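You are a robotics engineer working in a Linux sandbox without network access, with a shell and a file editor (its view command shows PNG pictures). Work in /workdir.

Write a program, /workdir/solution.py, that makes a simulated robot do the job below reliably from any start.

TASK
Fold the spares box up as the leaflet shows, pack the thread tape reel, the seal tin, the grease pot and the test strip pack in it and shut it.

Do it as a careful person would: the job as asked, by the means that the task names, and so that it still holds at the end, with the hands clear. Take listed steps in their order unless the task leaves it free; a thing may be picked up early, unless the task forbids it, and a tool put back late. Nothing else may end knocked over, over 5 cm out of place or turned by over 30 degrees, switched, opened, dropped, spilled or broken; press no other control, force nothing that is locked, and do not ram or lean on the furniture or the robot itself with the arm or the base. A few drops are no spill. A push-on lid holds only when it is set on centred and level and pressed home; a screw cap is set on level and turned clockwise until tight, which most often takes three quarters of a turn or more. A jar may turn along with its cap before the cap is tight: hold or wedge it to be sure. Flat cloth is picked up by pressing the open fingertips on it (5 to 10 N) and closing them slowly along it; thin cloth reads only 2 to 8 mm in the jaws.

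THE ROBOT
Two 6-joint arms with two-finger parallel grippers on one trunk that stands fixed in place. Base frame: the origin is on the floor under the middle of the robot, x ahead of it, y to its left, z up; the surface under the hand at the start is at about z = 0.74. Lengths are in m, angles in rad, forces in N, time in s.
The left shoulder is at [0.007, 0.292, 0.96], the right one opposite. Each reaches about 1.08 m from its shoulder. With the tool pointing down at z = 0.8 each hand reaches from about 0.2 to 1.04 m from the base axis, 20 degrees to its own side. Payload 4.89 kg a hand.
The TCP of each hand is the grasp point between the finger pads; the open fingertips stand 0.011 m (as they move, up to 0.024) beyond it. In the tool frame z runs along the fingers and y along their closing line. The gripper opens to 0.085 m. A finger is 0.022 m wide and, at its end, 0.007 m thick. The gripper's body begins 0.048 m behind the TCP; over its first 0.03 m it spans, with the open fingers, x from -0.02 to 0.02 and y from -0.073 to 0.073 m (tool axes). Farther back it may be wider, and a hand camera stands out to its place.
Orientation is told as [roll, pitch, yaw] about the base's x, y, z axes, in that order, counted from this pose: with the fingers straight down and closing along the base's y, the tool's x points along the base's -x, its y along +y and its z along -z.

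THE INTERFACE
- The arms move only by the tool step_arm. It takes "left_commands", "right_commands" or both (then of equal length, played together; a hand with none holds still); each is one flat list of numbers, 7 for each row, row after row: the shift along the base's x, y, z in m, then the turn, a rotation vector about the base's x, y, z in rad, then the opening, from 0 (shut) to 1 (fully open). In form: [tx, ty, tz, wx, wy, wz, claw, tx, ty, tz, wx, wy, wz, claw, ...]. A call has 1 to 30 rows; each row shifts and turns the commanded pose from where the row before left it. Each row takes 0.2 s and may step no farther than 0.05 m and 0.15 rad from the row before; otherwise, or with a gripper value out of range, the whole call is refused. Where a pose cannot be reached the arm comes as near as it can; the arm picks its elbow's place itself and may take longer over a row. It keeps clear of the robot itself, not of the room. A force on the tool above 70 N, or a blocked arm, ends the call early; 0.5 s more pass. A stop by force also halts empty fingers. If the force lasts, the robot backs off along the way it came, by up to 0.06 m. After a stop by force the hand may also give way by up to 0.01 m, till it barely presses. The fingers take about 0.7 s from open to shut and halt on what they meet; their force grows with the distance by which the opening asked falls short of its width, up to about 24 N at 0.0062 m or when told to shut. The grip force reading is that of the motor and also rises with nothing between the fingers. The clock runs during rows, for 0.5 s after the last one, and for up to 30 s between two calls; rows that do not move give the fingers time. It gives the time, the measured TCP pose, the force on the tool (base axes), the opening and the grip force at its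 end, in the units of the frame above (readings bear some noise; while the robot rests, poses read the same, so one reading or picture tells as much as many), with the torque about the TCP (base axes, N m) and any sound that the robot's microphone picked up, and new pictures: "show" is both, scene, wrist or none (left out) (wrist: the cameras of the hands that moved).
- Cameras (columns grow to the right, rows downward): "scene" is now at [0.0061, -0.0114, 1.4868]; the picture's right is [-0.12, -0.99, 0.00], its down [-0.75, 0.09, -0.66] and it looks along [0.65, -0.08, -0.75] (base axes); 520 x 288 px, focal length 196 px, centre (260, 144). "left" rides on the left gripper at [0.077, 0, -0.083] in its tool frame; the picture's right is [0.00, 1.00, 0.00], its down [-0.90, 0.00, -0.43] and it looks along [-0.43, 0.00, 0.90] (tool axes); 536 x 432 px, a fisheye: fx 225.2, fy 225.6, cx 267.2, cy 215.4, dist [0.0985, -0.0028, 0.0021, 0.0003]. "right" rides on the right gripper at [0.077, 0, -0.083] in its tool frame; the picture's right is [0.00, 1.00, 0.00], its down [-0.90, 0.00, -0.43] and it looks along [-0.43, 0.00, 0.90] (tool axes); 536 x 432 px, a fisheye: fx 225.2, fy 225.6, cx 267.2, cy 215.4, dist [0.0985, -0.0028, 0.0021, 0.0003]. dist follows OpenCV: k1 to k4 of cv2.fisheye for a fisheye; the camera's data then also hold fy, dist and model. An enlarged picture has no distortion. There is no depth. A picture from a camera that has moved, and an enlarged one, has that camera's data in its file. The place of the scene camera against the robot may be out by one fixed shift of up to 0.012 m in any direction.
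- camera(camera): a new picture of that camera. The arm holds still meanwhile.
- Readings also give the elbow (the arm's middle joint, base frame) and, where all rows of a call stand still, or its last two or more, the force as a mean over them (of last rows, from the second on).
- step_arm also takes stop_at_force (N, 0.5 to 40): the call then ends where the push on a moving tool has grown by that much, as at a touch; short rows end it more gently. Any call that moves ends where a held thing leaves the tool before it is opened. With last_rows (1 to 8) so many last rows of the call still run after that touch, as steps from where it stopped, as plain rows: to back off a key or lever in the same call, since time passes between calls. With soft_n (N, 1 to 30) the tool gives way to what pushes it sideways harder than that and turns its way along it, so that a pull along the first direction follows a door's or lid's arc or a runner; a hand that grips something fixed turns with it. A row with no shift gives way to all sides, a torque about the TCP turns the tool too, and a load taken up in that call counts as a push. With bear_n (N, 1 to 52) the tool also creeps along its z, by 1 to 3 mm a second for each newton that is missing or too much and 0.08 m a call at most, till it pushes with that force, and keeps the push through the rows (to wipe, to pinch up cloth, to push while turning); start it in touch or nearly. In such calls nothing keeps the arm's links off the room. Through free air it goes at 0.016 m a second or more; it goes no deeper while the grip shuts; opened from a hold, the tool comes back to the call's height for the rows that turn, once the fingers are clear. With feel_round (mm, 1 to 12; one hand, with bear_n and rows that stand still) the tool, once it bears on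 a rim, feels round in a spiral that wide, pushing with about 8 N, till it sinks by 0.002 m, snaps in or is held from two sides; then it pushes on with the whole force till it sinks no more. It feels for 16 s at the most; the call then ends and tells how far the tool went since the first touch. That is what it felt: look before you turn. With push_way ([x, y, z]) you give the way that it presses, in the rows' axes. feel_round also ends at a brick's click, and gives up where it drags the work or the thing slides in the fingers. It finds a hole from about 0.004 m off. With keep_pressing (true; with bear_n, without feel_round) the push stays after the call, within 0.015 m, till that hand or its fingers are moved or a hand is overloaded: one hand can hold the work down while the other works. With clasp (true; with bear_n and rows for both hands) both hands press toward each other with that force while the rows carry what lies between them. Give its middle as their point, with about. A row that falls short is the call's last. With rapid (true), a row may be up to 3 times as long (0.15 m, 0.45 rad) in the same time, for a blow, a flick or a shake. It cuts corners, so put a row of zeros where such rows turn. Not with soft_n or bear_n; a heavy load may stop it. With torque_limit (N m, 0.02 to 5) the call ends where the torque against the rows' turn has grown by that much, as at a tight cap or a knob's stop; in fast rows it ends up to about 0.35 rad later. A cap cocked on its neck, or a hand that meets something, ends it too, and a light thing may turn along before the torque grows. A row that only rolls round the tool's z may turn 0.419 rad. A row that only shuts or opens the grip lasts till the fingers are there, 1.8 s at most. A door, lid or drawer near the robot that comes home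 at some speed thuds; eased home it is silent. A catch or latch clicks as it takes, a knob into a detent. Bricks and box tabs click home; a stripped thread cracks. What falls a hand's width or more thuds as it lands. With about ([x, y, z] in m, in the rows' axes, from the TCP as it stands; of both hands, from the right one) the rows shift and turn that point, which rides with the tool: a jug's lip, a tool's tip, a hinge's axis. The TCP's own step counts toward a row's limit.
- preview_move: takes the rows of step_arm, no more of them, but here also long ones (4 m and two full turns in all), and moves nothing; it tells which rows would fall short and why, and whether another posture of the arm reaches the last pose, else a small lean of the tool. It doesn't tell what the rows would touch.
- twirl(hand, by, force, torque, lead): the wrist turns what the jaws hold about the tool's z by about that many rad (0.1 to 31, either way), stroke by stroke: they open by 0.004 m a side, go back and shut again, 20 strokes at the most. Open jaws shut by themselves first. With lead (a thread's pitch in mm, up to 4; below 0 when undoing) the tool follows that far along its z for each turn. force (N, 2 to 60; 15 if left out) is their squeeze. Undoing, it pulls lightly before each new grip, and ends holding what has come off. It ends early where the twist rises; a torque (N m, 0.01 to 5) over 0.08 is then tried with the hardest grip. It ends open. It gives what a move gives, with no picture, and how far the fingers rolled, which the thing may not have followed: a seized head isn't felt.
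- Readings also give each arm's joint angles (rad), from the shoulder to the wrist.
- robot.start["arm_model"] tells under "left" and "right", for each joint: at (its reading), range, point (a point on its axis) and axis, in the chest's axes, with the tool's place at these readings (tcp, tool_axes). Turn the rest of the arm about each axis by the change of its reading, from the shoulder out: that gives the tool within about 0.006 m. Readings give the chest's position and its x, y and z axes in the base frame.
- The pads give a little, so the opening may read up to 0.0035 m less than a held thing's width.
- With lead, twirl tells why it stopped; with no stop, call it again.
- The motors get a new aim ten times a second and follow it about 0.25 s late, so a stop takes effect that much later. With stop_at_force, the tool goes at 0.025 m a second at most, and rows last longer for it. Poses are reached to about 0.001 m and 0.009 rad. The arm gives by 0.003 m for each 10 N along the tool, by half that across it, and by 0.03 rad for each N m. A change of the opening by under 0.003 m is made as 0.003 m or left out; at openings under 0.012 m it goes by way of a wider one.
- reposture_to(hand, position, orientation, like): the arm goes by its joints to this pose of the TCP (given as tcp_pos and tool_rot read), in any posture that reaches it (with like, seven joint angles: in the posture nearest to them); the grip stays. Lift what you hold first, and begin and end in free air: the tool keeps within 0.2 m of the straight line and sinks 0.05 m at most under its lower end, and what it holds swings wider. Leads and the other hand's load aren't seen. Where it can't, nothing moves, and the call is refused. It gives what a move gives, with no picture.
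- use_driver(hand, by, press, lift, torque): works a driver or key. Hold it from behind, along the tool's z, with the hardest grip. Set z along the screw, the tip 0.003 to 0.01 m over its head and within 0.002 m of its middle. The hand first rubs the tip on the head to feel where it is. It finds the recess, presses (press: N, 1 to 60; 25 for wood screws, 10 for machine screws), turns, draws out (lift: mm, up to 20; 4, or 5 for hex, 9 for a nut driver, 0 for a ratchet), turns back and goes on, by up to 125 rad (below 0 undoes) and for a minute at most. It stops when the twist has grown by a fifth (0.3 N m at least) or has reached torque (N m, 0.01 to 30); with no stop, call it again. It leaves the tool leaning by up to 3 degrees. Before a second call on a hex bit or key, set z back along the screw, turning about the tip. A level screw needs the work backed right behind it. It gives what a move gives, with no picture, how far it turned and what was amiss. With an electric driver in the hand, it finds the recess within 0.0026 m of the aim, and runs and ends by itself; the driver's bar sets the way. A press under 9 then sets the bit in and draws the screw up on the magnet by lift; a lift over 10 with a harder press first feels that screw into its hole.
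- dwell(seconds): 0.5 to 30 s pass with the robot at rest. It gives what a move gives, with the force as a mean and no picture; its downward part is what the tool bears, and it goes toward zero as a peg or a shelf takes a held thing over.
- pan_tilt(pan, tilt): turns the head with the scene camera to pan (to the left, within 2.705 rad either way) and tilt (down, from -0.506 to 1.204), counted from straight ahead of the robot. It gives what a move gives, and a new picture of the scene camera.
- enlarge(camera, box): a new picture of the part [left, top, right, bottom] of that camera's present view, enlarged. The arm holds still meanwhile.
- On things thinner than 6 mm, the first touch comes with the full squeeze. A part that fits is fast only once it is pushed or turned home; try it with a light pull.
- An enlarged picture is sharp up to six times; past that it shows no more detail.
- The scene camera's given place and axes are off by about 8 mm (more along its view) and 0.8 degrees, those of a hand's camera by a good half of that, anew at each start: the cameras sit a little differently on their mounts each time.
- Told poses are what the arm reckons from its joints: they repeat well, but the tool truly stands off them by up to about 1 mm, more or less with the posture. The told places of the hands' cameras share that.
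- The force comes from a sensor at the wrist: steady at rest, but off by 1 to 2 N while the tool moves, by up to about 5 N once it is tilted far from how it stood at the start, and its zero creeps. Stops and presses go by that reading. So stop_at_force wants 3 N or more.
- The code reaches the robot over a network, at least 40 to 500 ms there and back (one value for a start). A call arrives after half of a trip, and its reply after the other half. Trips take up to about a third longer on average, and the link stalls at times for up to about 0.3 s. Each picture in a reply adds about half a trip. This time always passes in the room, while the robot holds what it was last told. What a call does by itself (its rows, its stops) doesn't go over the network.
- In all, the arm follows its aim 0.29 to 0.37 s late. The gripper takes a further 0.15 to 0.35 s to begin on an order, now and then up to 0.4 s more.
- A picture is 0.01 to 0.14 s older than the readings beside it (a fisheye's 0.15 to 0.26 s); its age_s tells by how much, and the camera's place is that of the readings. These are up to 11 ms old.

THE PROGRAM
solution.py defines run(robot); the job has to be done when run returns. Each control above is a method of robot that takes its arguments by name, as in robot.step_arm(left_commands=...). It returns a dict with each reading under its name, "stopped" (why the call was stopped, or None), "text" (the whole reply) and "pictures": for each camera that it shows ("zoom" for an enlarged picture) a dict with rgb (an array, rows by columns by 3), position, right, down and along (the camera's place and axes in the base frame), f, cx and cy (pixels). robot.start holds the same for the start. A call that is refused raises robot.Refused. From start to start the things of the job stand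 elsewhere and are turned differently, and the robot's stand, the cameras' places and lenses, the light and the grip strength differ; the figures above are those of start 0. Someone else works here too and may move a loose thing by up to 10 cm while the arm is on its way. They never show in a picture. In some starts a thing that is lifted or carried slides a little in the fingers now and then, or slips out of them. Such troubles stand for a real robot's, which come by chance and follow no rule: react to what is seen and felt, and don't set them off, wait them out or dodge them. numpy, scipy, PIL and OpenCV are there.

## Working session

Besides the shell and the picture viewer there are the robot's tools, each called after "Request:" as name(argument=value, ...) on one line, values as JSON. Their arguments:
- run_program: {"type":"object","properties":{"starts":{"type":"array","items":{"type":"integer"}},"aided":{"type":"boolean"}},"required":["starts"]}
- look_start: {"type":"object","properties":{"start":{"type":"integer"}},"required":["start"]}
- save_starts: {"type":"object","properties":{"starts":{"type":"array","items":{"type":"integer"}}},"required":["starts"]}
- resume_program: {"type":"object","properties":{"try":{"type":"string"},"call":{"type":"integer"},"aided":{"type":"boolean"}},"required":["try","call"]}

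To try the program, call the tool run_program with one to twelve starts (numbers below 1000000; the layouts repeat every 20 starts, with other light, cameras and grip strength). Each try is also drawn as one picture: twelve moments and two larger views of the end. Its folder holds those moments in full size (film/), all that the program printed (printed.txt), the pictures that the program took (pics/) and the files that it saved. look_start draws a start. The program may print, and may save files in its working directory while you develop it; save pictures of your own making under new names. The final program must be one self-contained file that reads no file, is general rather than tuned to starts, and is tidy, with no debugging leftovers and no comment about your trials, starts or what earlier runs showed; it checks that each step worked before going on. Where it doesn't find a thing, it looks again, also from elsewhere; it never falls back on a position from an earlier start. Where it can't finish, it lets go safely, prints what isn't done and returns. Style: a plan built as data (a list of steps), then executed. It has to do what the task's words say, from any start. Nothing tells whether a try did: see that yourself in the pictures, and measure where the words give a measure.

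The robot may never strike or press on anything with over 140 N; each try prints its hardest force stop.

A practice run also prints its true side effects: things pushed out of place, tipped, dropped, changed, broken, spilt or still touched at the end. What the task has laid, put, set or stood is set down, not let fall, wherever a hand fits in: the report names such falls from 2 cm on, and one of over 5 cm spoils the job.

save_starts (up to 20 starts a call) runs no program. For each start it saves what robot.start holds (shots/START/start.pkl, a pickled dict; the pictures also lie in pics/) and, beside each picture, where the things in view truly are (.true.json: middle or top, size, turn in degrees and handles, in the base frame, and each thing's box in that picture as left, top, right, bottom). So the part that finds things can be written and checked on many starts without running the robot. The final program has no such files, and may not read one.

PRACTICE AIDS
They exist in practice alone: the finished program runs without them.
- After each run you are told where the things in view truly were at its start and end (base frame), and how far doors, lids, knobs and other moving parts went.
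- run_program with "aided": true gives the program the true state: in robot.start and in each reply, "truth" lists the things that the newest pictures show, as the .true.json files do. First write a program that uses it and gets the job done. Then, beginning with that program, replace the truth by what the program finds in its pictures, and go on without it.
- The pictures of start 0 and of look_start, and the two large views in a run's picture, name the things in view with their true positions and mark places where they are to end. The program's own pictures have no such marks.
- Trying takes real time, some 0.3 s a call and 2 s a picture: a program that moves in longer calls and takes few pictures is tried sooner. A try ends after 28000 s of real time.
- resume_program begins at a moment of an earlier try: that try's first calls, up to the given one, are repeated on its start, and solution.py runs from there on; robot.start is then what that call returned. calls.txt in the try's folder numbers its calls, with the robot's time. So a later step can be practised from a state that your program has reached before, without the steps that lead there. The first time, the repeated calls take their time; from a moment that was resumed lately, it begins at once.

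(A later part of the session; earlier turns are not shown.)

```bash
cd /workdir && ls && cat xlib.py && cat p1.py
```

```text
__pycache__
clr.py
e1.py
e2.py
e3.py
e4.py
e_front.py
e_roll1.py
e_roll2.py
e_sides.py
last.sh
mk.sh
mont.py
p1.py
pics
runs
shots
show_truth.py
solution.py
start0
v
vis.py
xlib.py
import numpy as np, cv2, re
from scipy.spatial.transform import Rotation as Rot
from PIL import Image
R0=np.diag([-1.,1.,-1.])
rad=np.radians
def rz(a): return Rot.from_rotvec([0,0,rad(a)]).as_matrix()
def rx(a): return Rot.from_rotvec([rad(a),0,0]).as_matrix()
def ry(a): return Rot.from_rotvec([0,rad(a),0]).as_matrix()
TIP=0.024
SHORT={'left side':'LS','right side':'RS','left front ear':'LFE','right front ear':'RFE','left back ear':'LBE','right back ear':'RBE','front wall':'FW','wall top':'WT','inner wall':'IW','back wall':'BW','lid':'LID','left lid wing':'LW','right lid wing':'RW','lid flap':'FL'}
class X:
    """experiment rig: poses are given for the shut fingertip centre, in the box frame, mm"""
    def __init__(s,robot):
        s.rb=robot; s.r=robot.start; s.p={}; s.R={}; s.g={}
        for h in ('left','right'): s.sync(h); s.g[h]=min(1,s.r[h+'_opening']/0.085) if s.r[h+'_opening']>0.004 else 0
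        s.o=np.array([0.6,0,0.74]); s.B=np.eye(3); s.things={}
    def sync(s,h):
        s.p[h],s.R[h]=s.meas(h)
    def meas(s,h):
        return np.array(s.r[h+'_tcp_pos']),Rot.from_euler('xyz',s.r[h+'_tool_rot']).as_matrix()@R0
    def frame(s,x,y,yaw): s.o=np.array([x,y,0.74]); s.B=rz(yaw); s.yaw=yaw
    def true_frame(s):
        T={t['name']:t for t in s.r['truth']}
        b=T['spares box']; s.frame(b['centre'][0],b['centre'][1],b['yaw'])
    def W(s,p,R,g=0):
        Rw=s.B@R@R0
        return s.o+s.B@np.array(p,float)/1000-Rw[:,2]*TIP,Rw,g
    def tip(s,h,cmd=False):
        p,R=(s.p[h],s.R[h]) if cmd else s.meas(h)
        return s.B.T@(p+R[:,2]*TIP-s.o)*1000
    def ori(s,h): return s.B.T@s.R[h]@R0
    def go(s,left=None,right=None,v=200,w=40,hold=0,**kw):
        P={h:[s.W(*q) for q in path] for h,path in (('left',left),('right',right)) if path}
        n=max(len(q) for q in P.values()); HH=('left','right'); rows={h:[] for h in HH}
        cur={h:(s.p[h],s.R[h],s.g[h]) for h in HH}
        for i in range(n):
            tg={h:P[h][min(i,len(P[h])-1)] if h in P else cur[h] for h in HH}
            rv={h:Rot.from_matrix(tg[h][1]@cur[h][1].T).as_rotvec() for h in HH}
            k=max(1,*[int(np.ceil(max(np.linalg.norm(tg[h][0]-cur[h][0])/(v*0.0002),np.linalg.norm(rv[h])/(rad(w)*0.2))-1e-6)) for h in P])
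            for h in HH:
                p0,Ra,g0=cur[h]; t0=p0+Ra[:,2]*TIP; t1=tg[h][0]+tg[h][1][:,2]*TIP
                for j in range(1,k+1):
                    Rj=Rot.from_rotvec(rv[h]*j/k).as_matrix()@Ra
                    rows[h].append((t0+(t1-t0)*j/k-Rj[:,2]*TIP,Rj,tg[h][2]))
            cur=tg
        for h in HH: rows[h]+=[cur[h]]*hold
        a=0; send=list(P)
        while a<len(rows['left']):
            cmd={}
            for h in send:
                cmd[h+'_commands']=o=[]
                for p,R,g in rows[h][a:a+30]:
                    d=p-s.p[h]; r=Rot.from_matrix(R@s.R[h].T).as_rotvec(); r*=min(1,.149/(np.linalg.norm(r)+1e-9)); d*=min(1,.0499/(np.linalg.norm(d)+1e-9))
                    o+=[float(x) for x in (*d,*r,g)]; s.p[h],s.R[h],s.g[h]=s.p[h]+d,Rot.from_rotvec(r).as_matrix()@s.R[h],g
            s.r=s.rb.step_arm(**cmd,**kw); why=s.r['stopped']
            if not why: s.extra(); a+=30; continue
            for h in HH: s.sync(h)
            if 'held thing' not in why: s.extra(); break
            a+=int(re.search(r'stopped in row (\d+)',s.r['text'])[1])-1; send=HH; print('   (left tool)')
        if 'bear_n' in kw or 'soft_n' in kw:
            for h in P: s.sync(h)
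        return why
    def extra(s):
        for l in s.r['text'].split('\n'):
            if not l.startswith(('t:','left_','right_','chest','head','left joints','right joints')): print('   |',l[:200])
    def st(s,tag='',pic=None,hands=('left','right')):
        if pic:
            for c in pic.split(','):
                r=s.zoom() if c=='z' else s.rb.camera(camera=c)
                s.r['truth']=r.get('truth',[])+([] if c==pic.split(',')[0] else s.r['truth'])
        o=f"{tag} t{s.r['t']:.0f}"
        for h in hands:
            o+=f" {h[0].upper()}{np.round(s.tip(h),1).tolist()} F{np.round(s.B.T@s.r[h+'_contact_force'],1).tolist()}".replace(', ',',')
        T={t['name']:t for t in s.r.get('truth',[])}; s.things.update(T)
        for k,n in SHORT.items():
            t=T.get('spares box '+k)
            if t and abs(t['now'])>0.4: o+=f" {n}={t['now']:.0f}"
        if 'spares box' in T:
            b=T['spares box']; o+=f" box{np.round(s.B.T@(np.array(b['centre'])-s.o)*1000).astype(int).tolist()} {b['yaw']-s.yaw:.0f} tilt{b['tilt']}".replace(', ',',')
        print(o)
    def zoom(s,c=(0,30,20),half=0.25):
        cam=s.scene=getattr(s,'scene',None) or s.rb.start['pictures'].get('scene') or s.rb.camera(camera='scene')['pictures']['scene']
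        d=s.o+s.B@np.array(c)/1000-cam['position']; z=d@cam['along']
        u=cam['cx']+cam['f']*(d@cam['right'])/z; v=cam['cy']+cam['f']*(d@cam['down'])/z; a=cam['f']*half/z
        return s.rb.enlarge(camera='scene',box=[int(u-a),int(v-a*.55),int(u+a),int(v+a*.55)])
def lean(az,t): return Rot.from_rotvec(rad(t)*np.array([-np.sin(rad(az)),np.cos(rad(az)),0])).as_matrix()
c=lambda a:np.cos(rad(a)); s=lambda a:np.sin(rad(a)); Z=np.array([0,0,1.])
def F(x,h): return x.B.T@np.array(x.r[h+'_contact_force'])
def mk_at(H,az,spin,half=7):
    e=np.array([c(az),s(az),0]); H=np.array([*H,0])
    def at(d,z,t=0,extra=np.eye(3)):
        R=extra@lean(az,t); return (H+e*d+Z*z+R@e*half,R@rz(spin),0)
    return at,e
def pry(x,h,H,az,w,spin,push=10,top=42):
    at,e=mk_at(H,az,spin); go=lambda p,**k:x.go(**{h:p},**k)
    go([at(w+8,70),at(w+8,8)],hold=2); f0=F(x,h)
    go([at(w+8,-2.5)],v=25,hold=1); z0=x.tip(h)[2]; fz=(F(x,h)-f0)[2]
    r=w-push*0.65; log=[]
    for k in range(3):
        go([at(w+8,z0)]*(k==0)+[at(r,z0)],v=30,hold=1); f=(F(x,h)-f0)@e; edge=(x.tip(h)-at(0,0)[0])@e; log.append((round(float(r),1),round(float(f),1),round(float(x.tip(h)[2]-z0),1)))
        if edge-r>push*0.38: break
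        r=edge-push*0.6
    go([at(r*c(a)+2*s(a),z0+1.8+r*s(a)-2*c(a)) for a in np.arange(7,top+1,7)],v=30,hold=2)
    x.st(f'pry z0={z0:.1f} fz={fz:.1f} {log} edge={edge:.1f} f={(F(x,h)-f0)@e:.1f}',hands=())
    return at,r,z0,edge
def fold(x,h,H,az,w,spin,end,ease=np.eye(3),push=10):
    at,r,z0,edge=pry(x,h,H,az,w,spin,push); go=lambda p,**k:x.go(**{h:p},**k)
    back=[at(w+5,r*s(35)),at(w+5,z0+1.5,8)]
    k=w*0.23
    up=[at(w-6,z0+1.5,8)]*2+[at((w-5)*c(a)+1.5*s(a),1.5+w*s(a)-k,8) for a in (20,30,40,50,60,70,80)]
    over=[at((w-k)*c(a)+1.5*s(a),1.5+(w-k)*s(a)-1.5*c(a),8,ease) for a in np.linspace(90,end,6)]
    go(back+up+over,v=60); x.st('over','z',(h,))
    go(over[::-2]+[at(w*.6,w*.75,8,ease),at(w*.6,70,8)],v=120); x.st('rel',None,())
def ear_path(sx,sy,side,spin,end,r=40,z=9,ease=np.eye(3)):
    up=np.array([sx*c(side),0,s(side)]); inw=np.array([-sx*s(side),0,c(side)]); al=np.array([0,sy,0.])
    H=np.array([sx*81.5,sy*68,1.5])+up*6; R=ease@rz(spin)
    def at(a,dz=0):
        d=al*c(a)+inw*s(a); n=al*s(a)-inw*c(a)
        p=H+d*r+n*(1.5+11*abs(n@R[:,0])+12*abs(n@R[:,1])); p[2]=z+dz; return (p,R,0)
    p0=at(0)[0]+[sx*22,0,0]; b=0.62*(end-13)-22
    return [(p0+[0,0,65],R,0),(p0,R,0)],[at(a) for a in np.linspace(0,end,10)],[at(a) for a in np.linspace(end,b,5)[1:]]+[at(b,65)]
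def short(o): return (57.0-np.sqrt(57.15**2-(o/2-5.1)**2))*13/13.8
def jaw(d,z,o):
    # inner finger's inner face at d outside the front crease, tips at z, opening o
    return ((0,-71.5-d-o/2,z-short(o)),np.eye(3),o/85)
def jaws(O,I):
    O=np.array(O,float); I=np.array(I,float); o=np.linalg.norm(I-O); t=np.degrees(np.arctan2(I[1]-O[1],O[0]-I[0])); R=lean(-90,t); m=(O+I)/2
    return (np.array([0,-71.5-m[0],m[1]])-R@Z*short(o),R,o/85)
def chain(fw,curl,rho):
    u=lambda a:np.array([c(a),s(a)])
    return np.array([0,1.5])+47*u(fw)+6.8*u(fw+curl*.55)+rho*u(fw+curl)+1.5*u(fw+curl-90)
def J(O,t,o): return jaws(O,(O[0]-o*c(t),O[1]+o*s(t)))
def hook(fw,curl,zo,deep):
    # outer fingertip on the wall at height zo, free edge on the inner pad, deep mm behind the tip
    u=lambda a:np.array([c(a),s(a)])
    E=np.array([0,1.5])+47*u(fw)+6.8*u(fw+curl*.75)+45*u(fw+curl); O=np.array([1.5/s(fw)+(zo-1.5)*c(fw)/s(fw),zo]); d=E-O; L=np.hypot(*d)
    t=180-np.degrees(np.arctan2(d[1],d[0])+np.arcsin(deep/L))
    return J(O,t,np.sqrt(L*L-deep*deep))
def pry2(x,h,H,az,w,spin,bite=8,top=36):
    at,e=mk_at(H,az,spin,11); go=lambda p,**k:x.go(**{h:p},**k)
    out=x.W(*at(w,0))[0]-[0,.29 if h=='left' else -.29,0]; out[2]=0; k=.33*(x.B@e)@out/np.linalg.norm(out)
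    go([at(w+8,70),at(w+8,8)],hold=1); f0=F(x,h)
    go([at(w+8,-2.2)],v=25,hold=1); z0=x.tip(h)[2]-.3
    edge=w; log=[]; path=[at(w+7,z0),at(w,z0)]
    for i in range(4):
        r=edge-bite; z=z0-k*bite*(1 if k>0 else .5)
        go(path+[at(r,z,2)],v=30,hold=2); path=[]; f=F(x,h)-f0; edge=(x.tip(h)-at(0,0)[0])@e
        log.append(f'r{r:.1f} e{edge:.1f} f{f@e:.1f} fz{f[2]:.1f} dz{x.tip(h)[2]-z0:.1f} tilt{np.degrees(-(x.B.T@x.meas(h)[1][:,2])@e):.1f}')
        if f@e>14.5: break
    go([at(r,z+1,2),at(r,z+3,2)],v=10)
    go([at(r*c(a)+1.5*s(a),z+1.5+r*s(a),2) for a in np.linspace(0,top,9)[1:]],v=25,hold=1)
    f=(F(x,h)-f0)@e; x.st(f'pry z0={z0:.1f} {log} f={f:.1f}',hands=())
    kk=w*.2
    go([at(w+3,r*s(top)),at(w+5,z0+2),at(w-3,z0+2)]+[at((w-3)*c(a)+1.5*s(a),1.5+w*s(a)-kk) for a in (20,30,40,50,60)],v=60); x.st('second',None,(h,))
    return at,(F(x,h)-f0)@e>1.5,edge
def arc(at,r,angles,R=np.eye(3)): return [at(r*c(a)+1.5*s(a),1.5+r*s(a)-1.5*c(a),0,R) for a in angles]
```

```bash
cd /workdir && cat e_sides.py && echo ------- && cat e_roll1.py && echo ------- && cat e_roll2.py && echo ------- && cat e4.py && cat mk.sh last.sh clr.py
```

```text
def run(robot):
    x=X(robot); x.true_frame(); h='left'; go=lambda p,**k:x.go(left=p,**k)
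    RH=lean(-90,32)@rz(90); LH=lean(90,32)@rz(-90)
    x.go(left=[((-148,18,120),rz(0),0)],right=[((0,-150,150),RH,0)])
    x.go(right=[((0,-25,20),RH,0)])
    x.go(right=[((-5,-25,-10),RH,0)],v=30)
    for sx in (-1,1):
        at,ok,edge=pry2(x,h,(sx*81.5,18),90-90*sx,47,0)
        go(arc(at,34,np.linspace(90,152,6),lean(90,6)),v=70,hold=24)
        x.st('over',None,(h,)); go(arc(at,34,np.linspace(152,60,5))+[at(25,75)],v=100)
    for sx in (1,-1):
        a,b,d=ear_path(sx,1,85,0,145,r=36,ease=lean(90,8))
        x.go(left=a); x.go(left=b,v=70,hold=18); x.st('ear',None,()); x.go(left=d,v=100)
    x.go(left=[((0,60,75),LH,0),((0,25,20),LH,0)]); x.go(left=[((-5,25,-10),LH,0)],v=30); x.st('hold','z')
    x.go(right=[((0,-25,20),RH,0),((0,-70,75),RH,0),((0,-110,80),lean(-90,8)@rz(90),0)])
    for sx in (1,-1):
        a,b,d=ear_path(sx,-1,85,90,140,ease=lean(-90,8))
        x.go(right=a); x.go(right=b,v=70,hold=18); x.st('ear',None,()); x.go(right=d,v=100)
    x.st('rel','z',())
-------
def run(robot):
    x=X(robot); x.frame(0.627,0.0,0); h='right'; go=lambda p,**k:x.go(right=p,**k); H=(h,)
    LH=lean(90,32)@rz(-90); x.p['left'],x.R['left'],_=x.W((-5,26,-10),LH)
    g=lambda:f"o{x.r['right_opening']*1000:.0f}/{x.g[h]*85:.0f} g{x.r['right_grip_force']:.0f}"
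    x.go(left=[((0,25,20),LH,0),((0,-89,20),LH,0)],right=[((0,-185,80),rz(90),0)]); x.go(left=[((-5,-89,-10),LH,0)],v=30)
    at,ok,edge=pry2(x,h,(0,-122),-90,47.5,90)
    go(arc(at,36,np.linspace(90,138,5),lean(-90,12)),v=70,hold=12); x.st('over',None,H)
    go(arc(at,36,np.linspace(138,55,5),lean(-90,8))+[at(35,75)],v=100)
    x.go(left=[((0,-89,20),LH,0),((0,20,20),LH,0)]); x.go(left=[((-5,20,-10),LH,0)],v=30); x.st('hold','z',())
    x.true_frame()
    at,e=mk_at((0,-71.5),-90,90,11)
    go([at(85,70),at(85,6)]); go([at(62,-.3),at(48,-0.6)],v=40,hold=1); x.st('corner',None,H)
    go([at(48*c(a)+2*s(a),1.8+48*s(a)-2*c(a)) for a in (10,20,30,40)],v=30)
    go([at(20,32),at(4,32)],v=40); x.st('up',None,H)
    go([at(30,27),at(70,30,10)],v=80); at,e=mk_at((0,-71.5),-90,0); go([at(85,50,50)])
    go([J((65,22),55,50)],hold=3); x.st('out '+g(),'z',H); x.true_frame()
    go([J((30,25),55,50)],v=60)
    for O,I in (((5,33),(-24,72)),((3,31),(-29,61)),((1,30),(-31,52)),((0,27),(-30,42)),((0,24),(-25,32)),((0,22),(-19,25)),((0,19),(-13,20)),((0,17),(-8,17))):
        if go([jaws(O,I)],v=30,w=25,hold=2): return
        x.st(str(I)+g(),'z' if I[1] in(52,32,20,17) else None,H)
        if F(x,h)[2]>40: return
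    go([jaw(-16,19,25)],hold=3); go([jaw(-16,80,25)]); x.st('end','z')
-------
def run(robot):
    x=X(robot); x.frame(0.6275,0.002,0); h='right'; H=(h,)
    go=lambda P,**k:x.go(right=[(np.array(p)+[-30,0,0],R@lean(180,8),g) for p,R,g in P],**k)
    LH=lean(90,32)@rz(-90); x.p['left'],x.R['left'],_=x.W((-5,18,-10),LH)
    g=lambda:f"o{x.r['right_opening']*1000:.0f}/{x.g[h]*85:.0f} g{x.r['right_grip_force']:.0f}"
    go([J((65,22),55,50),J((30,25),55,50)],v=60)
    go([jaws(O,I) for O,I in (((5,33),(-24,72)),((3,31),(-29,61)),((1,30),(-31,52)),((0,27),(-30,42)))],v=30,w=20); x.st('half'+g(),None,H)
    go([jaws(O,I) for O,I in (((0,24),(-25,32)),((0,22),(-19,25)),((0,19),(-13,20)),((1,15),(-7,15)))],v=15,w=20,hold=3); x.st('in'+g(),'z',H)
    LP=lean(0,10)@rz(-179)
    x.go(left=[((0,25,30),LH,0),((40,30,85),LH,0),((70,0,85),LP,0),((55,-67,70),LP,0)]); x.st('above','z')
    for z in (50,45,40,36):
        x.go(left=[((55,-67,z),LP,0)],v=25,hold=1); x.st(str(z))
    go([jaw(-16,15,25)],hold=3); x.go(left=[((55,-67,80),LP,0)]); x.st('open',None,H); go([jaw(-16,80,25)]); x.st('end','z')
-------
def run(robot):
    x=X(robot); x.frame(0.630,0.001,-0.8); h='left'; H=(h,); go=lambda p,**k:x.go(left=p,**k)
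    RH=lean(-90,28)@rz(90)
    x.go(left=[((60,100,110),rz(-90),0),((-130,200,110),rz(0),0)],right=[((-20,-70,110),rz(45),0),((0,60,110),RH,0)],w=42)
    x.go(right=[((0,157,90),RH,0),((0,157,20),RH,0)]); x.go(right=[((-4,154,-10),RH,0)],v=30); x.st('hold','z')
    for sx in (-1,1):
        at,ok,edge=pry2(x,h,(sx*77.3,200),90-90*sx,35.7,0)
        go(arc(at,26,np.linspace(90,168,6),lean(90,6)),v=60,hold=20)
        x.st('over','z',(h,)); go(arc(at,26,np.linspace(168,60,6))+[at(25,70)],v=100)
    go([((60,290,80),rz(-90),0)])
    at,ok,edge=pry2(x,h,(0,252),90,38,-90)
    go(arc(at,27,np.linspace(90,188,7)),v=60,hold=24)
    x.st('over','z',(h,)); go(arc(at,27,np.linspace(188,60,7))+[at(25,70)],v=100); x.st('rel','left',())
    x.go(right=[((0,157,90),RH,0),((0,5,90),RH,0),((0,5,20),RH,0)]); x.go(right=[((-4,3,-6),RH,0)],v=30); x.st('hold','z')
    x.true_frame(); at,e=mk_at((0,71.5),90,-90,11)
    go([at(195,40),at(195,6)]); go([at(190,-.6),at(177,-0.9)],v=40,hold=1); x.st('corner',None,H)
    go([at(177*c(a)+2*s(a),177*s(a)) for a in (4,10,20,30)],v=60); x.st('30','z',H)
    go([at(185,70),at(190,8,25),at(150,8,25)]); x.st('under',None,H)
    go([at(150*c(a),150*s(a),25) for a in (15,30,45,60,75,90,98)],v=100,hold=10); x.st('up','z',H)
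    go([at(150*c(a),150*s(a),25) for a in (75,60,45,35)]+[at(190,100,25)],v=150); x.st('rel','z',H)
#!/bin/sh
cat xlib.py "$@" > solution.py; python3 -m py_compile solution.py
#!/bin/sh
# montage of pictures of the newest run: last.sh cols scale [glob] [sed range]
R=$(ls -d runs/* | tail -1); python3 mont.py v/a.png $1 $2 $(ls $R/pics/*${3:-zoom}.png | sed -n "${4:-1,\$}p")
# clearance between two grippers (tip mm, R in box axes, opening mm)
exec(open('/workdir/xlib.py').read()); exec(open('/workdir/p1.py').read())
from scipy.spatial import cKDTree
def cloud(p,R,o=0):
    B=[(-11,11,13+o/2,0,38),(-14,14,28+o/2,38,50),(-17,17,44+o*.3,50,66),(-20,20,63+o*.12,66,100),(-37,37,42,90,160),(-42,42,42,160,260),(55,100,23,95,150),(30,60,15,130,160)]
    P=np.concatenate([np.stack(np.meshgrid(np.linspace(a,b,9),np.linspace(-y,y,15),-np.linspace(z0,z1,9)),-1).reshape(-1,3) for a,b,y,z0,z1 in B])
    return np.array(p)+P@(R@R0).T
def gap(A,B): return round(float(cKDTree(cloud(*A)).query(cloud(*B))[0].min()))
```

```bash
cd /workdir && ls runs | tail -8 && ls runs/033* runs/033*/pics && cat runs/033*/printed.txt && cat runs/033*/calls.txt | cut -c1-110 | tail -50 && cat vis.py show_truth.py mont.py && ls v
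```

```text
026_start9
027_start9
028_start9
029_start9
030_start9
031_start9
032_start9
033_start9
runs/033_start9:
calls.txt
film
film.png
pics
printed.txt
solution.py

runs/033_start9/pics:
104_zoom.json
104_zoom.png
109_scene.json
109_scene.png
110_zoom.json
110_zoom.png
119_zoom.json
119_zoom.png
130_zoom.json
130_zoom.png
143_zoom.json
143_zoom.png
145_left.json
145_left.png
148_zoom.json
148_zoom.png
153_zoom.json
153_zoom.png
156_zoom.json
156_zoom.png
158_zoom.json
158_zoom.png
hold t206 L[-130.3,200.1,110.5] F[0.6,0.5,0.8] R[-2.5,155.1,7.8] F[-2.2,0.5,32.5] LS=89 RS=89 LFE=90 RFE=90 LBE=78 RBE=79 FW=89 WT=84 IW=95 box[0,0,2] -0 tilt0
pry z0=-0.5 ['r27.7 e34.8 f20.3 fz5.1 dz0.7 tilt0.5'] f=20.0 t219 LS=89 RS=89 LFE=90 RFE=90 LBE=78 RBE=79 FW=89 WT=84 IW=95 LW=26 box[0,-1,2] -1 tilt0
second t222 L[-107.9,200.1,27.1] F[-9.2,0.6,5.3] LS=89 RS=89 LFE=90 RFE=90 LBE=78 RBE=79 FW=89 WT=84 IW=95 LW=53 box[0,-1,2] -1 tilt0
over t228 L[-62.0,200.2,10.1] F[0.1,-0.2,5.6] LS=89 RS=89 LFE=90 RFE=90 LBE=78 RBE=79 FW=89 WT=84 IW=95 LW=161 box[0,-1,2] -1 tilt0
pry z0=-0.1 ['r27.7 e35.5 f21.1 fz1.9 dz0.1 tilt0.5'] f=16.8 t243 LS=89 RS=89 LFE=90 RFE=90 LBE=78 RBE=79 FW=89 WT=84 IW=95 LW=94 RW=30 box[-2,-1,2] 1 tilt0
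second t246 L[108.0,200.3,27.8] F[7.1,2.1,3.3] LS=89 RS=89 LFE=90 RFE=90 LBE=78 RBE=79 FW=89 WT=84 IW=95 LW=94 RW=55 box[-2,-1,2] 1 tilt0
over t253 L[63.4,200.3,10.8] F[0.9,2.2,5.1] LS=89 RS=89 LFE=90 RFE=90 LBE=78 RBE=79 FW=89 WT=84 IW=95 LW=94 RW=159 box[-2,-1,2] 1 tilt0
pry z0=-0.5 ['r30.0 e37.0 f17.5 fz-0.1 dz0.6 tilt0.9'] f=15.3 t270 LS=89 RS=89 LFE=90 RFE=90 LBE=78 RBE=79 FW=89 WT=84 IW=95 LW=94 RW=92 FL=32 box[-1,-1,2] 1 tilt0
second t273 L[0.3,284.0,27.6] F[-0.9,4.6,0.6] LS=89 RS=89 LFE=90 RFE=90 LBE=78 RBE=79 FW=89 WT=84 IW=95 LW=94 RW=92 FL=56 box[-1,-1,2] 1 tilt0
over t281 L[1.3,237.1,5.7] F[-3.1,2.5,15.5] LS=89 RS=89 LFE=90 RFE=90 LBE=78 RBE=79 FW=89 WT=84 IW=95 LW=94 RW=92 FL=172 box[-1,-1,2] 1 tilt0
rel t285 LS=89 RS=89 LFE=90 LBE=78 RBE=79 FW=89 WT=84 IW=95 LW=94 RW=92 FL=102 box[-1,-1,2] 1 tilt0
hold t290 L[-0.1,289.1,70.0] F[0.5,0.3,0.3] R[-2.4,3.5,7.8] F[-1.7,0.5,30.8] LS=89 RS=89 LFE=90 LBE=78 RBE=79 FW=89 WT=84 IW=95 LW=94 RW=92 FL=102 box[-1,-1,1] 1 tilt0
corner t294 L[0.8,263.1,0.0] F[-1.6,10.3,2.8] LS=89 RS=89 LFE=90 LBE=78 RBE=79 FW=89 WT=84 IW=95 LW=94 RW=92 FL=102 box[0,0,1] 0 tilt0
30 t297 L[0.1,238.4,87.8] F[1.4,2.2,0.4] LS=89 RS=89 LFE=90 LBE=78 RBE=79 FW=89 WT=84 IW=95 BW=17 LID=16 LW=94 RW=92 FL=103 box[0,0,1] 0 tilt0
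   | stops so far: 1, the hardest at 70 N
   | stopped in row 6 (left hand): the force on the tool passed its limit at 70 N (the readings are from after the stop); the commanded pose is now the measured one
under t300 L[1.1,263.9,4.4] F[-0.6,0.2,1.9] LS=89 RS=89 LFE=90 LBE=78 RBE=79 FW=89 WT=84 IW=95 BW=3 LID=1 LW=94 RW=92 FL=102 box[0,-1,1] 0 tilt0
   | stops so far: 1, the hardest at 70 N
up t306 L[-0.2,61.3,144.1] F[-0.5,2.0,2.1] LS=89 RS=89 LFE=90 LBE=77 RBE=79 FW=89 WT=84 IW=95 BW=14 LID=85 LW=94 RW=92 FL=102 box[0,-38,1] 0 tilt0
   | stops so far: 1, the hardest at 70 N
rel t309 L[-0.1,271.5,95.7] F[-0.3,0.5,2.3] LS=89 RS=89 LFE=90 LBE=77 RBE=79 FW=89 WT=84 IW=95 BW=3 LID=41 LW=94 RW=92 FL=102 box[0,-38,1] 0 tilt0
74 193.7 s step_arm
75 195.2 s step_arm
76 195.6 s enlarge
77 202.1 s step_arm
78 204.1 s step_arm
79 206.3 s step_arm
80 206.7 s camera
81 207.3 s enlarge
82 210.3 s step_arm
83 212.1 s step_arm
84 214.6 s step_arm
85 216.0 s step_arm
86 219.0 s step_arm
87 222.0 s step_arm
88 228.3 s step_arm
89 228.7 s enlarge
90 231.7 s step_arm
91 234.8 s step_arm
92 236.6 s step_arm
93 239.0 s step_arm
94 240.4 s step_arm
95 243.2 s step_arm
96 246.3 s step_arm
97 252.6 s step_arm
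98 253.0 s enlarge
99 255.9 s step_arm
100 259.4 s step_arm
101 261.3 s step_arm
102 263.1 s step_arm
103 265.6 s step_arm
104 266.9 s step_arm
105 269.7 s step_arm
106 272.8 s step_arm
107 279.7 s step_arm
108 281.2 s step_arm
109 281.5 s enlarge
110 284.8 s step_arm
111 285.2 s camera
112 288.2 s step_arm
113 290.2 s step_arm
114 290.6 s enlarge
115 292.1 s step_arm
116 294.1 s step_arm
117 297.1 s step_arm
118 297.4 s enlarge
119 299.8 s step_arm
120 305.8 s step_arm
121 306.2 s enlarge
122 309.4 s step_arm
123 309.7 s enlarge
import numpy as np, json, cv2
from PIL import Image
def load(p):
    c=json.load(open(p+'.json')); c={k:(np.array(v) if isinstance(v,list) else v) for k,v in c.items()}
    c['rgb']=np.array(Image.open(p+'.png').convert('RGB')); return c
def project(c,P):
    d=np.asarray(P,float)-c['position']
    x,y,z=d@c['right'],d@c['down'],d@c['along']
    if c.get('model')=='fisheye':
        r=np.hypot(x,y)+1e-12; th=np.arctan2(r,z); k=c['dist']
        td=th*(1+k[0]*th**2+k[1]*th**4+k[2]*th**6+k[3]*th**8)
        return np.stack([c['cx']+c['f']*td*x/r,c['cy']+c.get('fy',c['f'])*td*y/r],-1)
    return np.stack([c['cx']+c['f']*x/z,c['cy']+c.get('fy',c['f'])*y/z],-1)
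def ortho(c,o,yaw,xr,yr,res,z):
    xs=np.arange(xr[0],xr[1],res); ys=np.arange(yr[1],yr[0],-res)
    X,Y=np.meshgrid(xs,ys); cs,sn=np.cos(yaw),np.sin(yaw)
    P=np.stack([o[0]+cs*X-sn*Y,o[1]+sn*X+cs*Y,np.full_like(X,z)],-1)
    uv=project(c,P).astype(np.float32)
    return cv2.remap(c['rgb'],uv[...,0],uv[...,1],cv2.INTER_CUBIC)
import json,sys,glob
for s in sys.argv[1:]:
    d={}
    for f in glob.glob(f'shots/{s}/pics/*.true.json'):
        for t in json.load(open(f))['things']:
            t.pop('box',None); d[t['name']]=t
    print('---',s)
    for k in sorted(d): print(d[k])
import sys
from PIL import Image
# usage: mont.py out cols scale files...
out,cols,sc=sys.argv[1],int(sys.argv[2]),float(sys.argv[3])
ims=[Image.open(f).convert('RGB') for f in sys.argv[4:]]
ims=[i.resize((int(i.width*sc),int(i.height*sc)),Image.LANCZOS) for i in ims]
w=max(i.width for i in ims);h=max(i.height for i in ims)
M=Image.new('RGB',(w*cols,h*((len(ims)+cols-1)//cols)))
for k,i in enumerate(ims): M.paste(i,(w*(k%cols),h*(k//cols)))
M.save(out)
a.png
l0.png
leaf.png
ortho.png
scenes0.png
scenes1.png
```

View /workdir/start0/pics/000_scene.png

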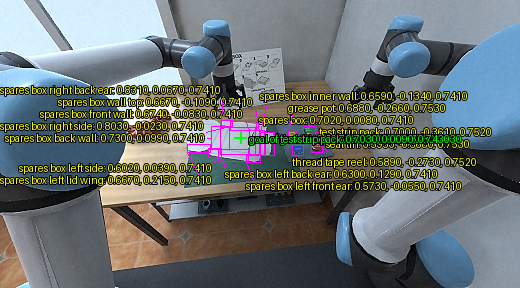

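View /workdir/v/leaf.png

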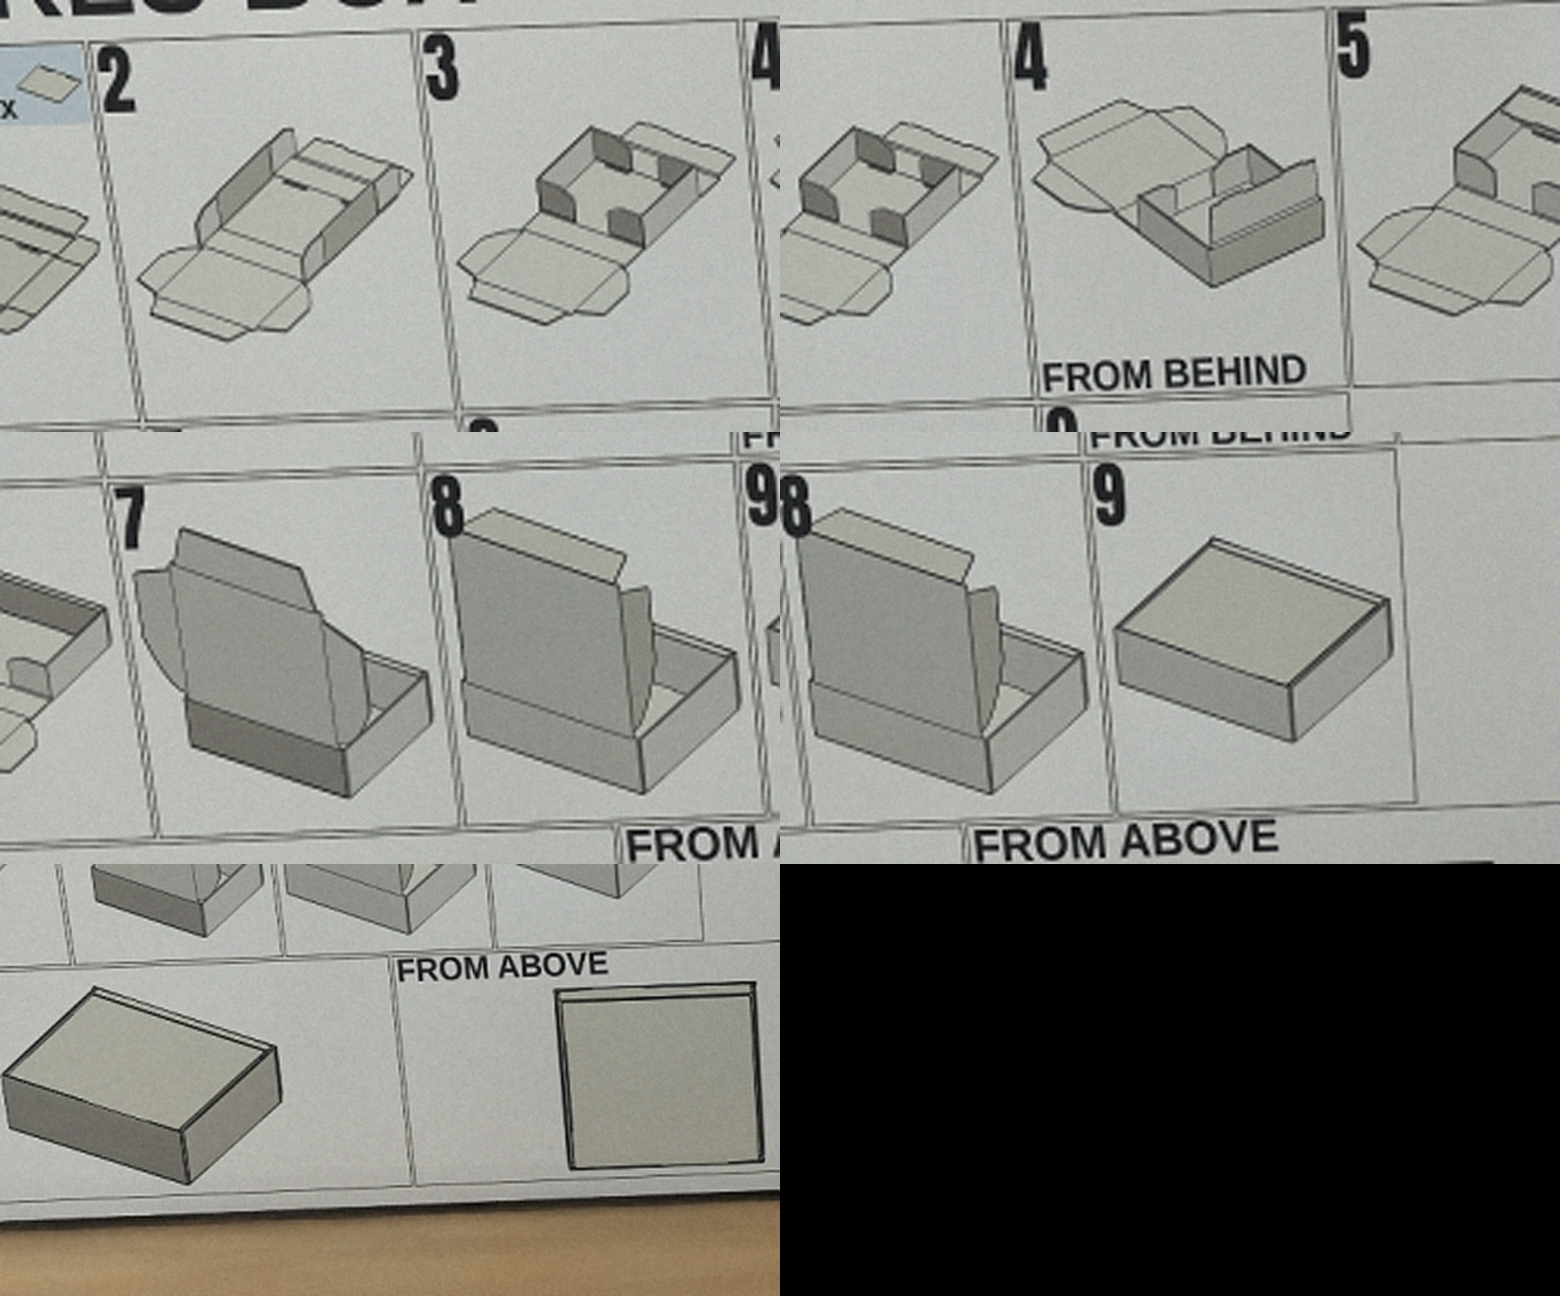

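```bash
cd /workdir && python3 mont.py v/a.png 2 1.0 runs/033_start9/pics/148_zoom.png runs/033_start9/pics/145_left.png runs/033_start9/pics/153_zoom.png runs/033_start9/pics/156_zoom.png; python3 show_truth.py 9 | cut -c1-330
```

```text
--- 9
{'name': 'grease pot', 'centre': [0.577, -0.445, 0.753], 'size': [0.04, 0.04, 0.019], 'yaw': 63.0, 'tilt': 0, 'foot_top_z': [0.744, 0.763]}
{'name': 'seal tin', 'centre': [0.709, -0.404, 0.753], 'size': [0.046, 0.046, 0.018], 'yaw': 63.0, 'tilt': 0, 'foot_top_z': [0.744, 0.762]}
{'name': 'spares box', 'centre': [0.627, 0.001, 0.741], 'size': [0.163, 0.143, 0.003], 'yaw': 0.0, 'tilt': 0, 'foot_top_z': [0.74, 0.743]}
{'name': 'spares box back wall', 'centre': [0.628, 0.096, 0.741], 'moves': 'turns', 'axis': [1.0, 0.0, 0.0], 'pivot': [0.627, 0.072, 0.741], 'now': -0.0, 'shut_open': [90.0, 0.0]}
{'name': 'spares box front wall', 'centre': [0.627, -0.095, 0.741], 'moves': 'turns', 'axis': [-1.0, 0.0, 0.0], 'pivot': [0.627, -0.071, 0.741], 'now': -0.0, 'shut_open': [90.0, 0.0]}
{'name': 'spares box inner wall', 'centre': [0.626, -0.148, 0.741], 'handles': [[0.626, -0.163, 0.741]], 'moves': 'turns', 'axis': [-1.0, 0.0, 0.0], 'pivot': [0.627, -0.125, 0.741], 'now': 0.0, 'shut_open': [90.0, 0.0]}
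{'name': 'spares box inside', 'top': [0.627, 0.002, 0.743], 'size': [0.136, 0.106], 'yaw': 0.0}
{'name': 'spares box left back ear', 'centre': [0.523, 0.096, 0.741], 'handles': [[0.532, 0.116, 0.741]], 'moves': 'turns', 'axis': [1.0, 0.0, 0.0], 'pivot': [0.522, 0.069, 0.741], 'now': 0.0, 'shut_open': [90.0, 0.0]}
{'name': 'spares box left front ear', 'centre': [0.522, -0.096, 0.741], 'handles': [[0.531, -0.119, 0.741]], 'moves': 'turns', 'axis': [-1.0, 0.0, 0.0], 'pivot': [0.521, -0.067, 0.741], 'now': -0.0, 'shut_open': [90.0, 0.0]}
{'name': 'spares box left lid wing', 'centre': [0.533, 0.189, 0.741], 'handles': [[0.52, 0.2, 0.741]], 'moves': 'turns', 'axis': [0.0, 1.0, 0.0], 'pivot': [0.551, 0.186, 0.741], 'now': 0.0, 'shut_open': [90.0, 0.0]}
{'name': 'spares box left side', 'centre': [0.522, 0.001, 0.741], 'moves': 'turns', 'axis': [0.0, 1.0, 0.0], 'pivot': [0.546, 0.001, 0.741], 'now': -0.0, 'shut_open': [90.0, 0.0]}
{'name': 'spares box right front ear', 'centre': [0.732, -0.097, 0.741], 'handles': [[0.727, -0.12, 0.741]], 'moves': 'turns', 'axis': [-1.0, 0.0, 0.0], 'pivot': [0.733, -0.068, 0.741], 'now': -0.0, 'shut_open': [90.0, 0.0]}
{'name': 'spares box right side', 'centre': [0.732, 0.0, 0.741], 'moves': 'turns', 'axis': [0.0, -1.0, 0.0], 'pivot': [0.709, 0.0, 0.741], 'now': -0.0, 'shut_open': [90.0, 0.0]}
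{'name': 'spares box wall top', 'centre': [0.627, -0.121, 0.741], 'moves': 'turns', 'axis': [-1.0, 0.0, 0.0], 'pivot': [0.627, -0.118, 0.741], 'now': -0.0, 'shut_open': [90.0, 0.0]}
{'name': 'test strip pack', 'centre': [0.615, -0.357, 0.752], 'size': [0.036, 0.07, 0.017], 'yaw': 63.0, 'tilt': 0, 'foot_top_z': [0.744, 0.761]}
{'name': 'thread tape reel', 'centre': [0.667, -0.489, 0.752], 'size': [0.052, 0.052, 0.017], 'yaw': 63.0, 'tilt': 0, 'foot_top_z': [0.744, 0.761]}
```

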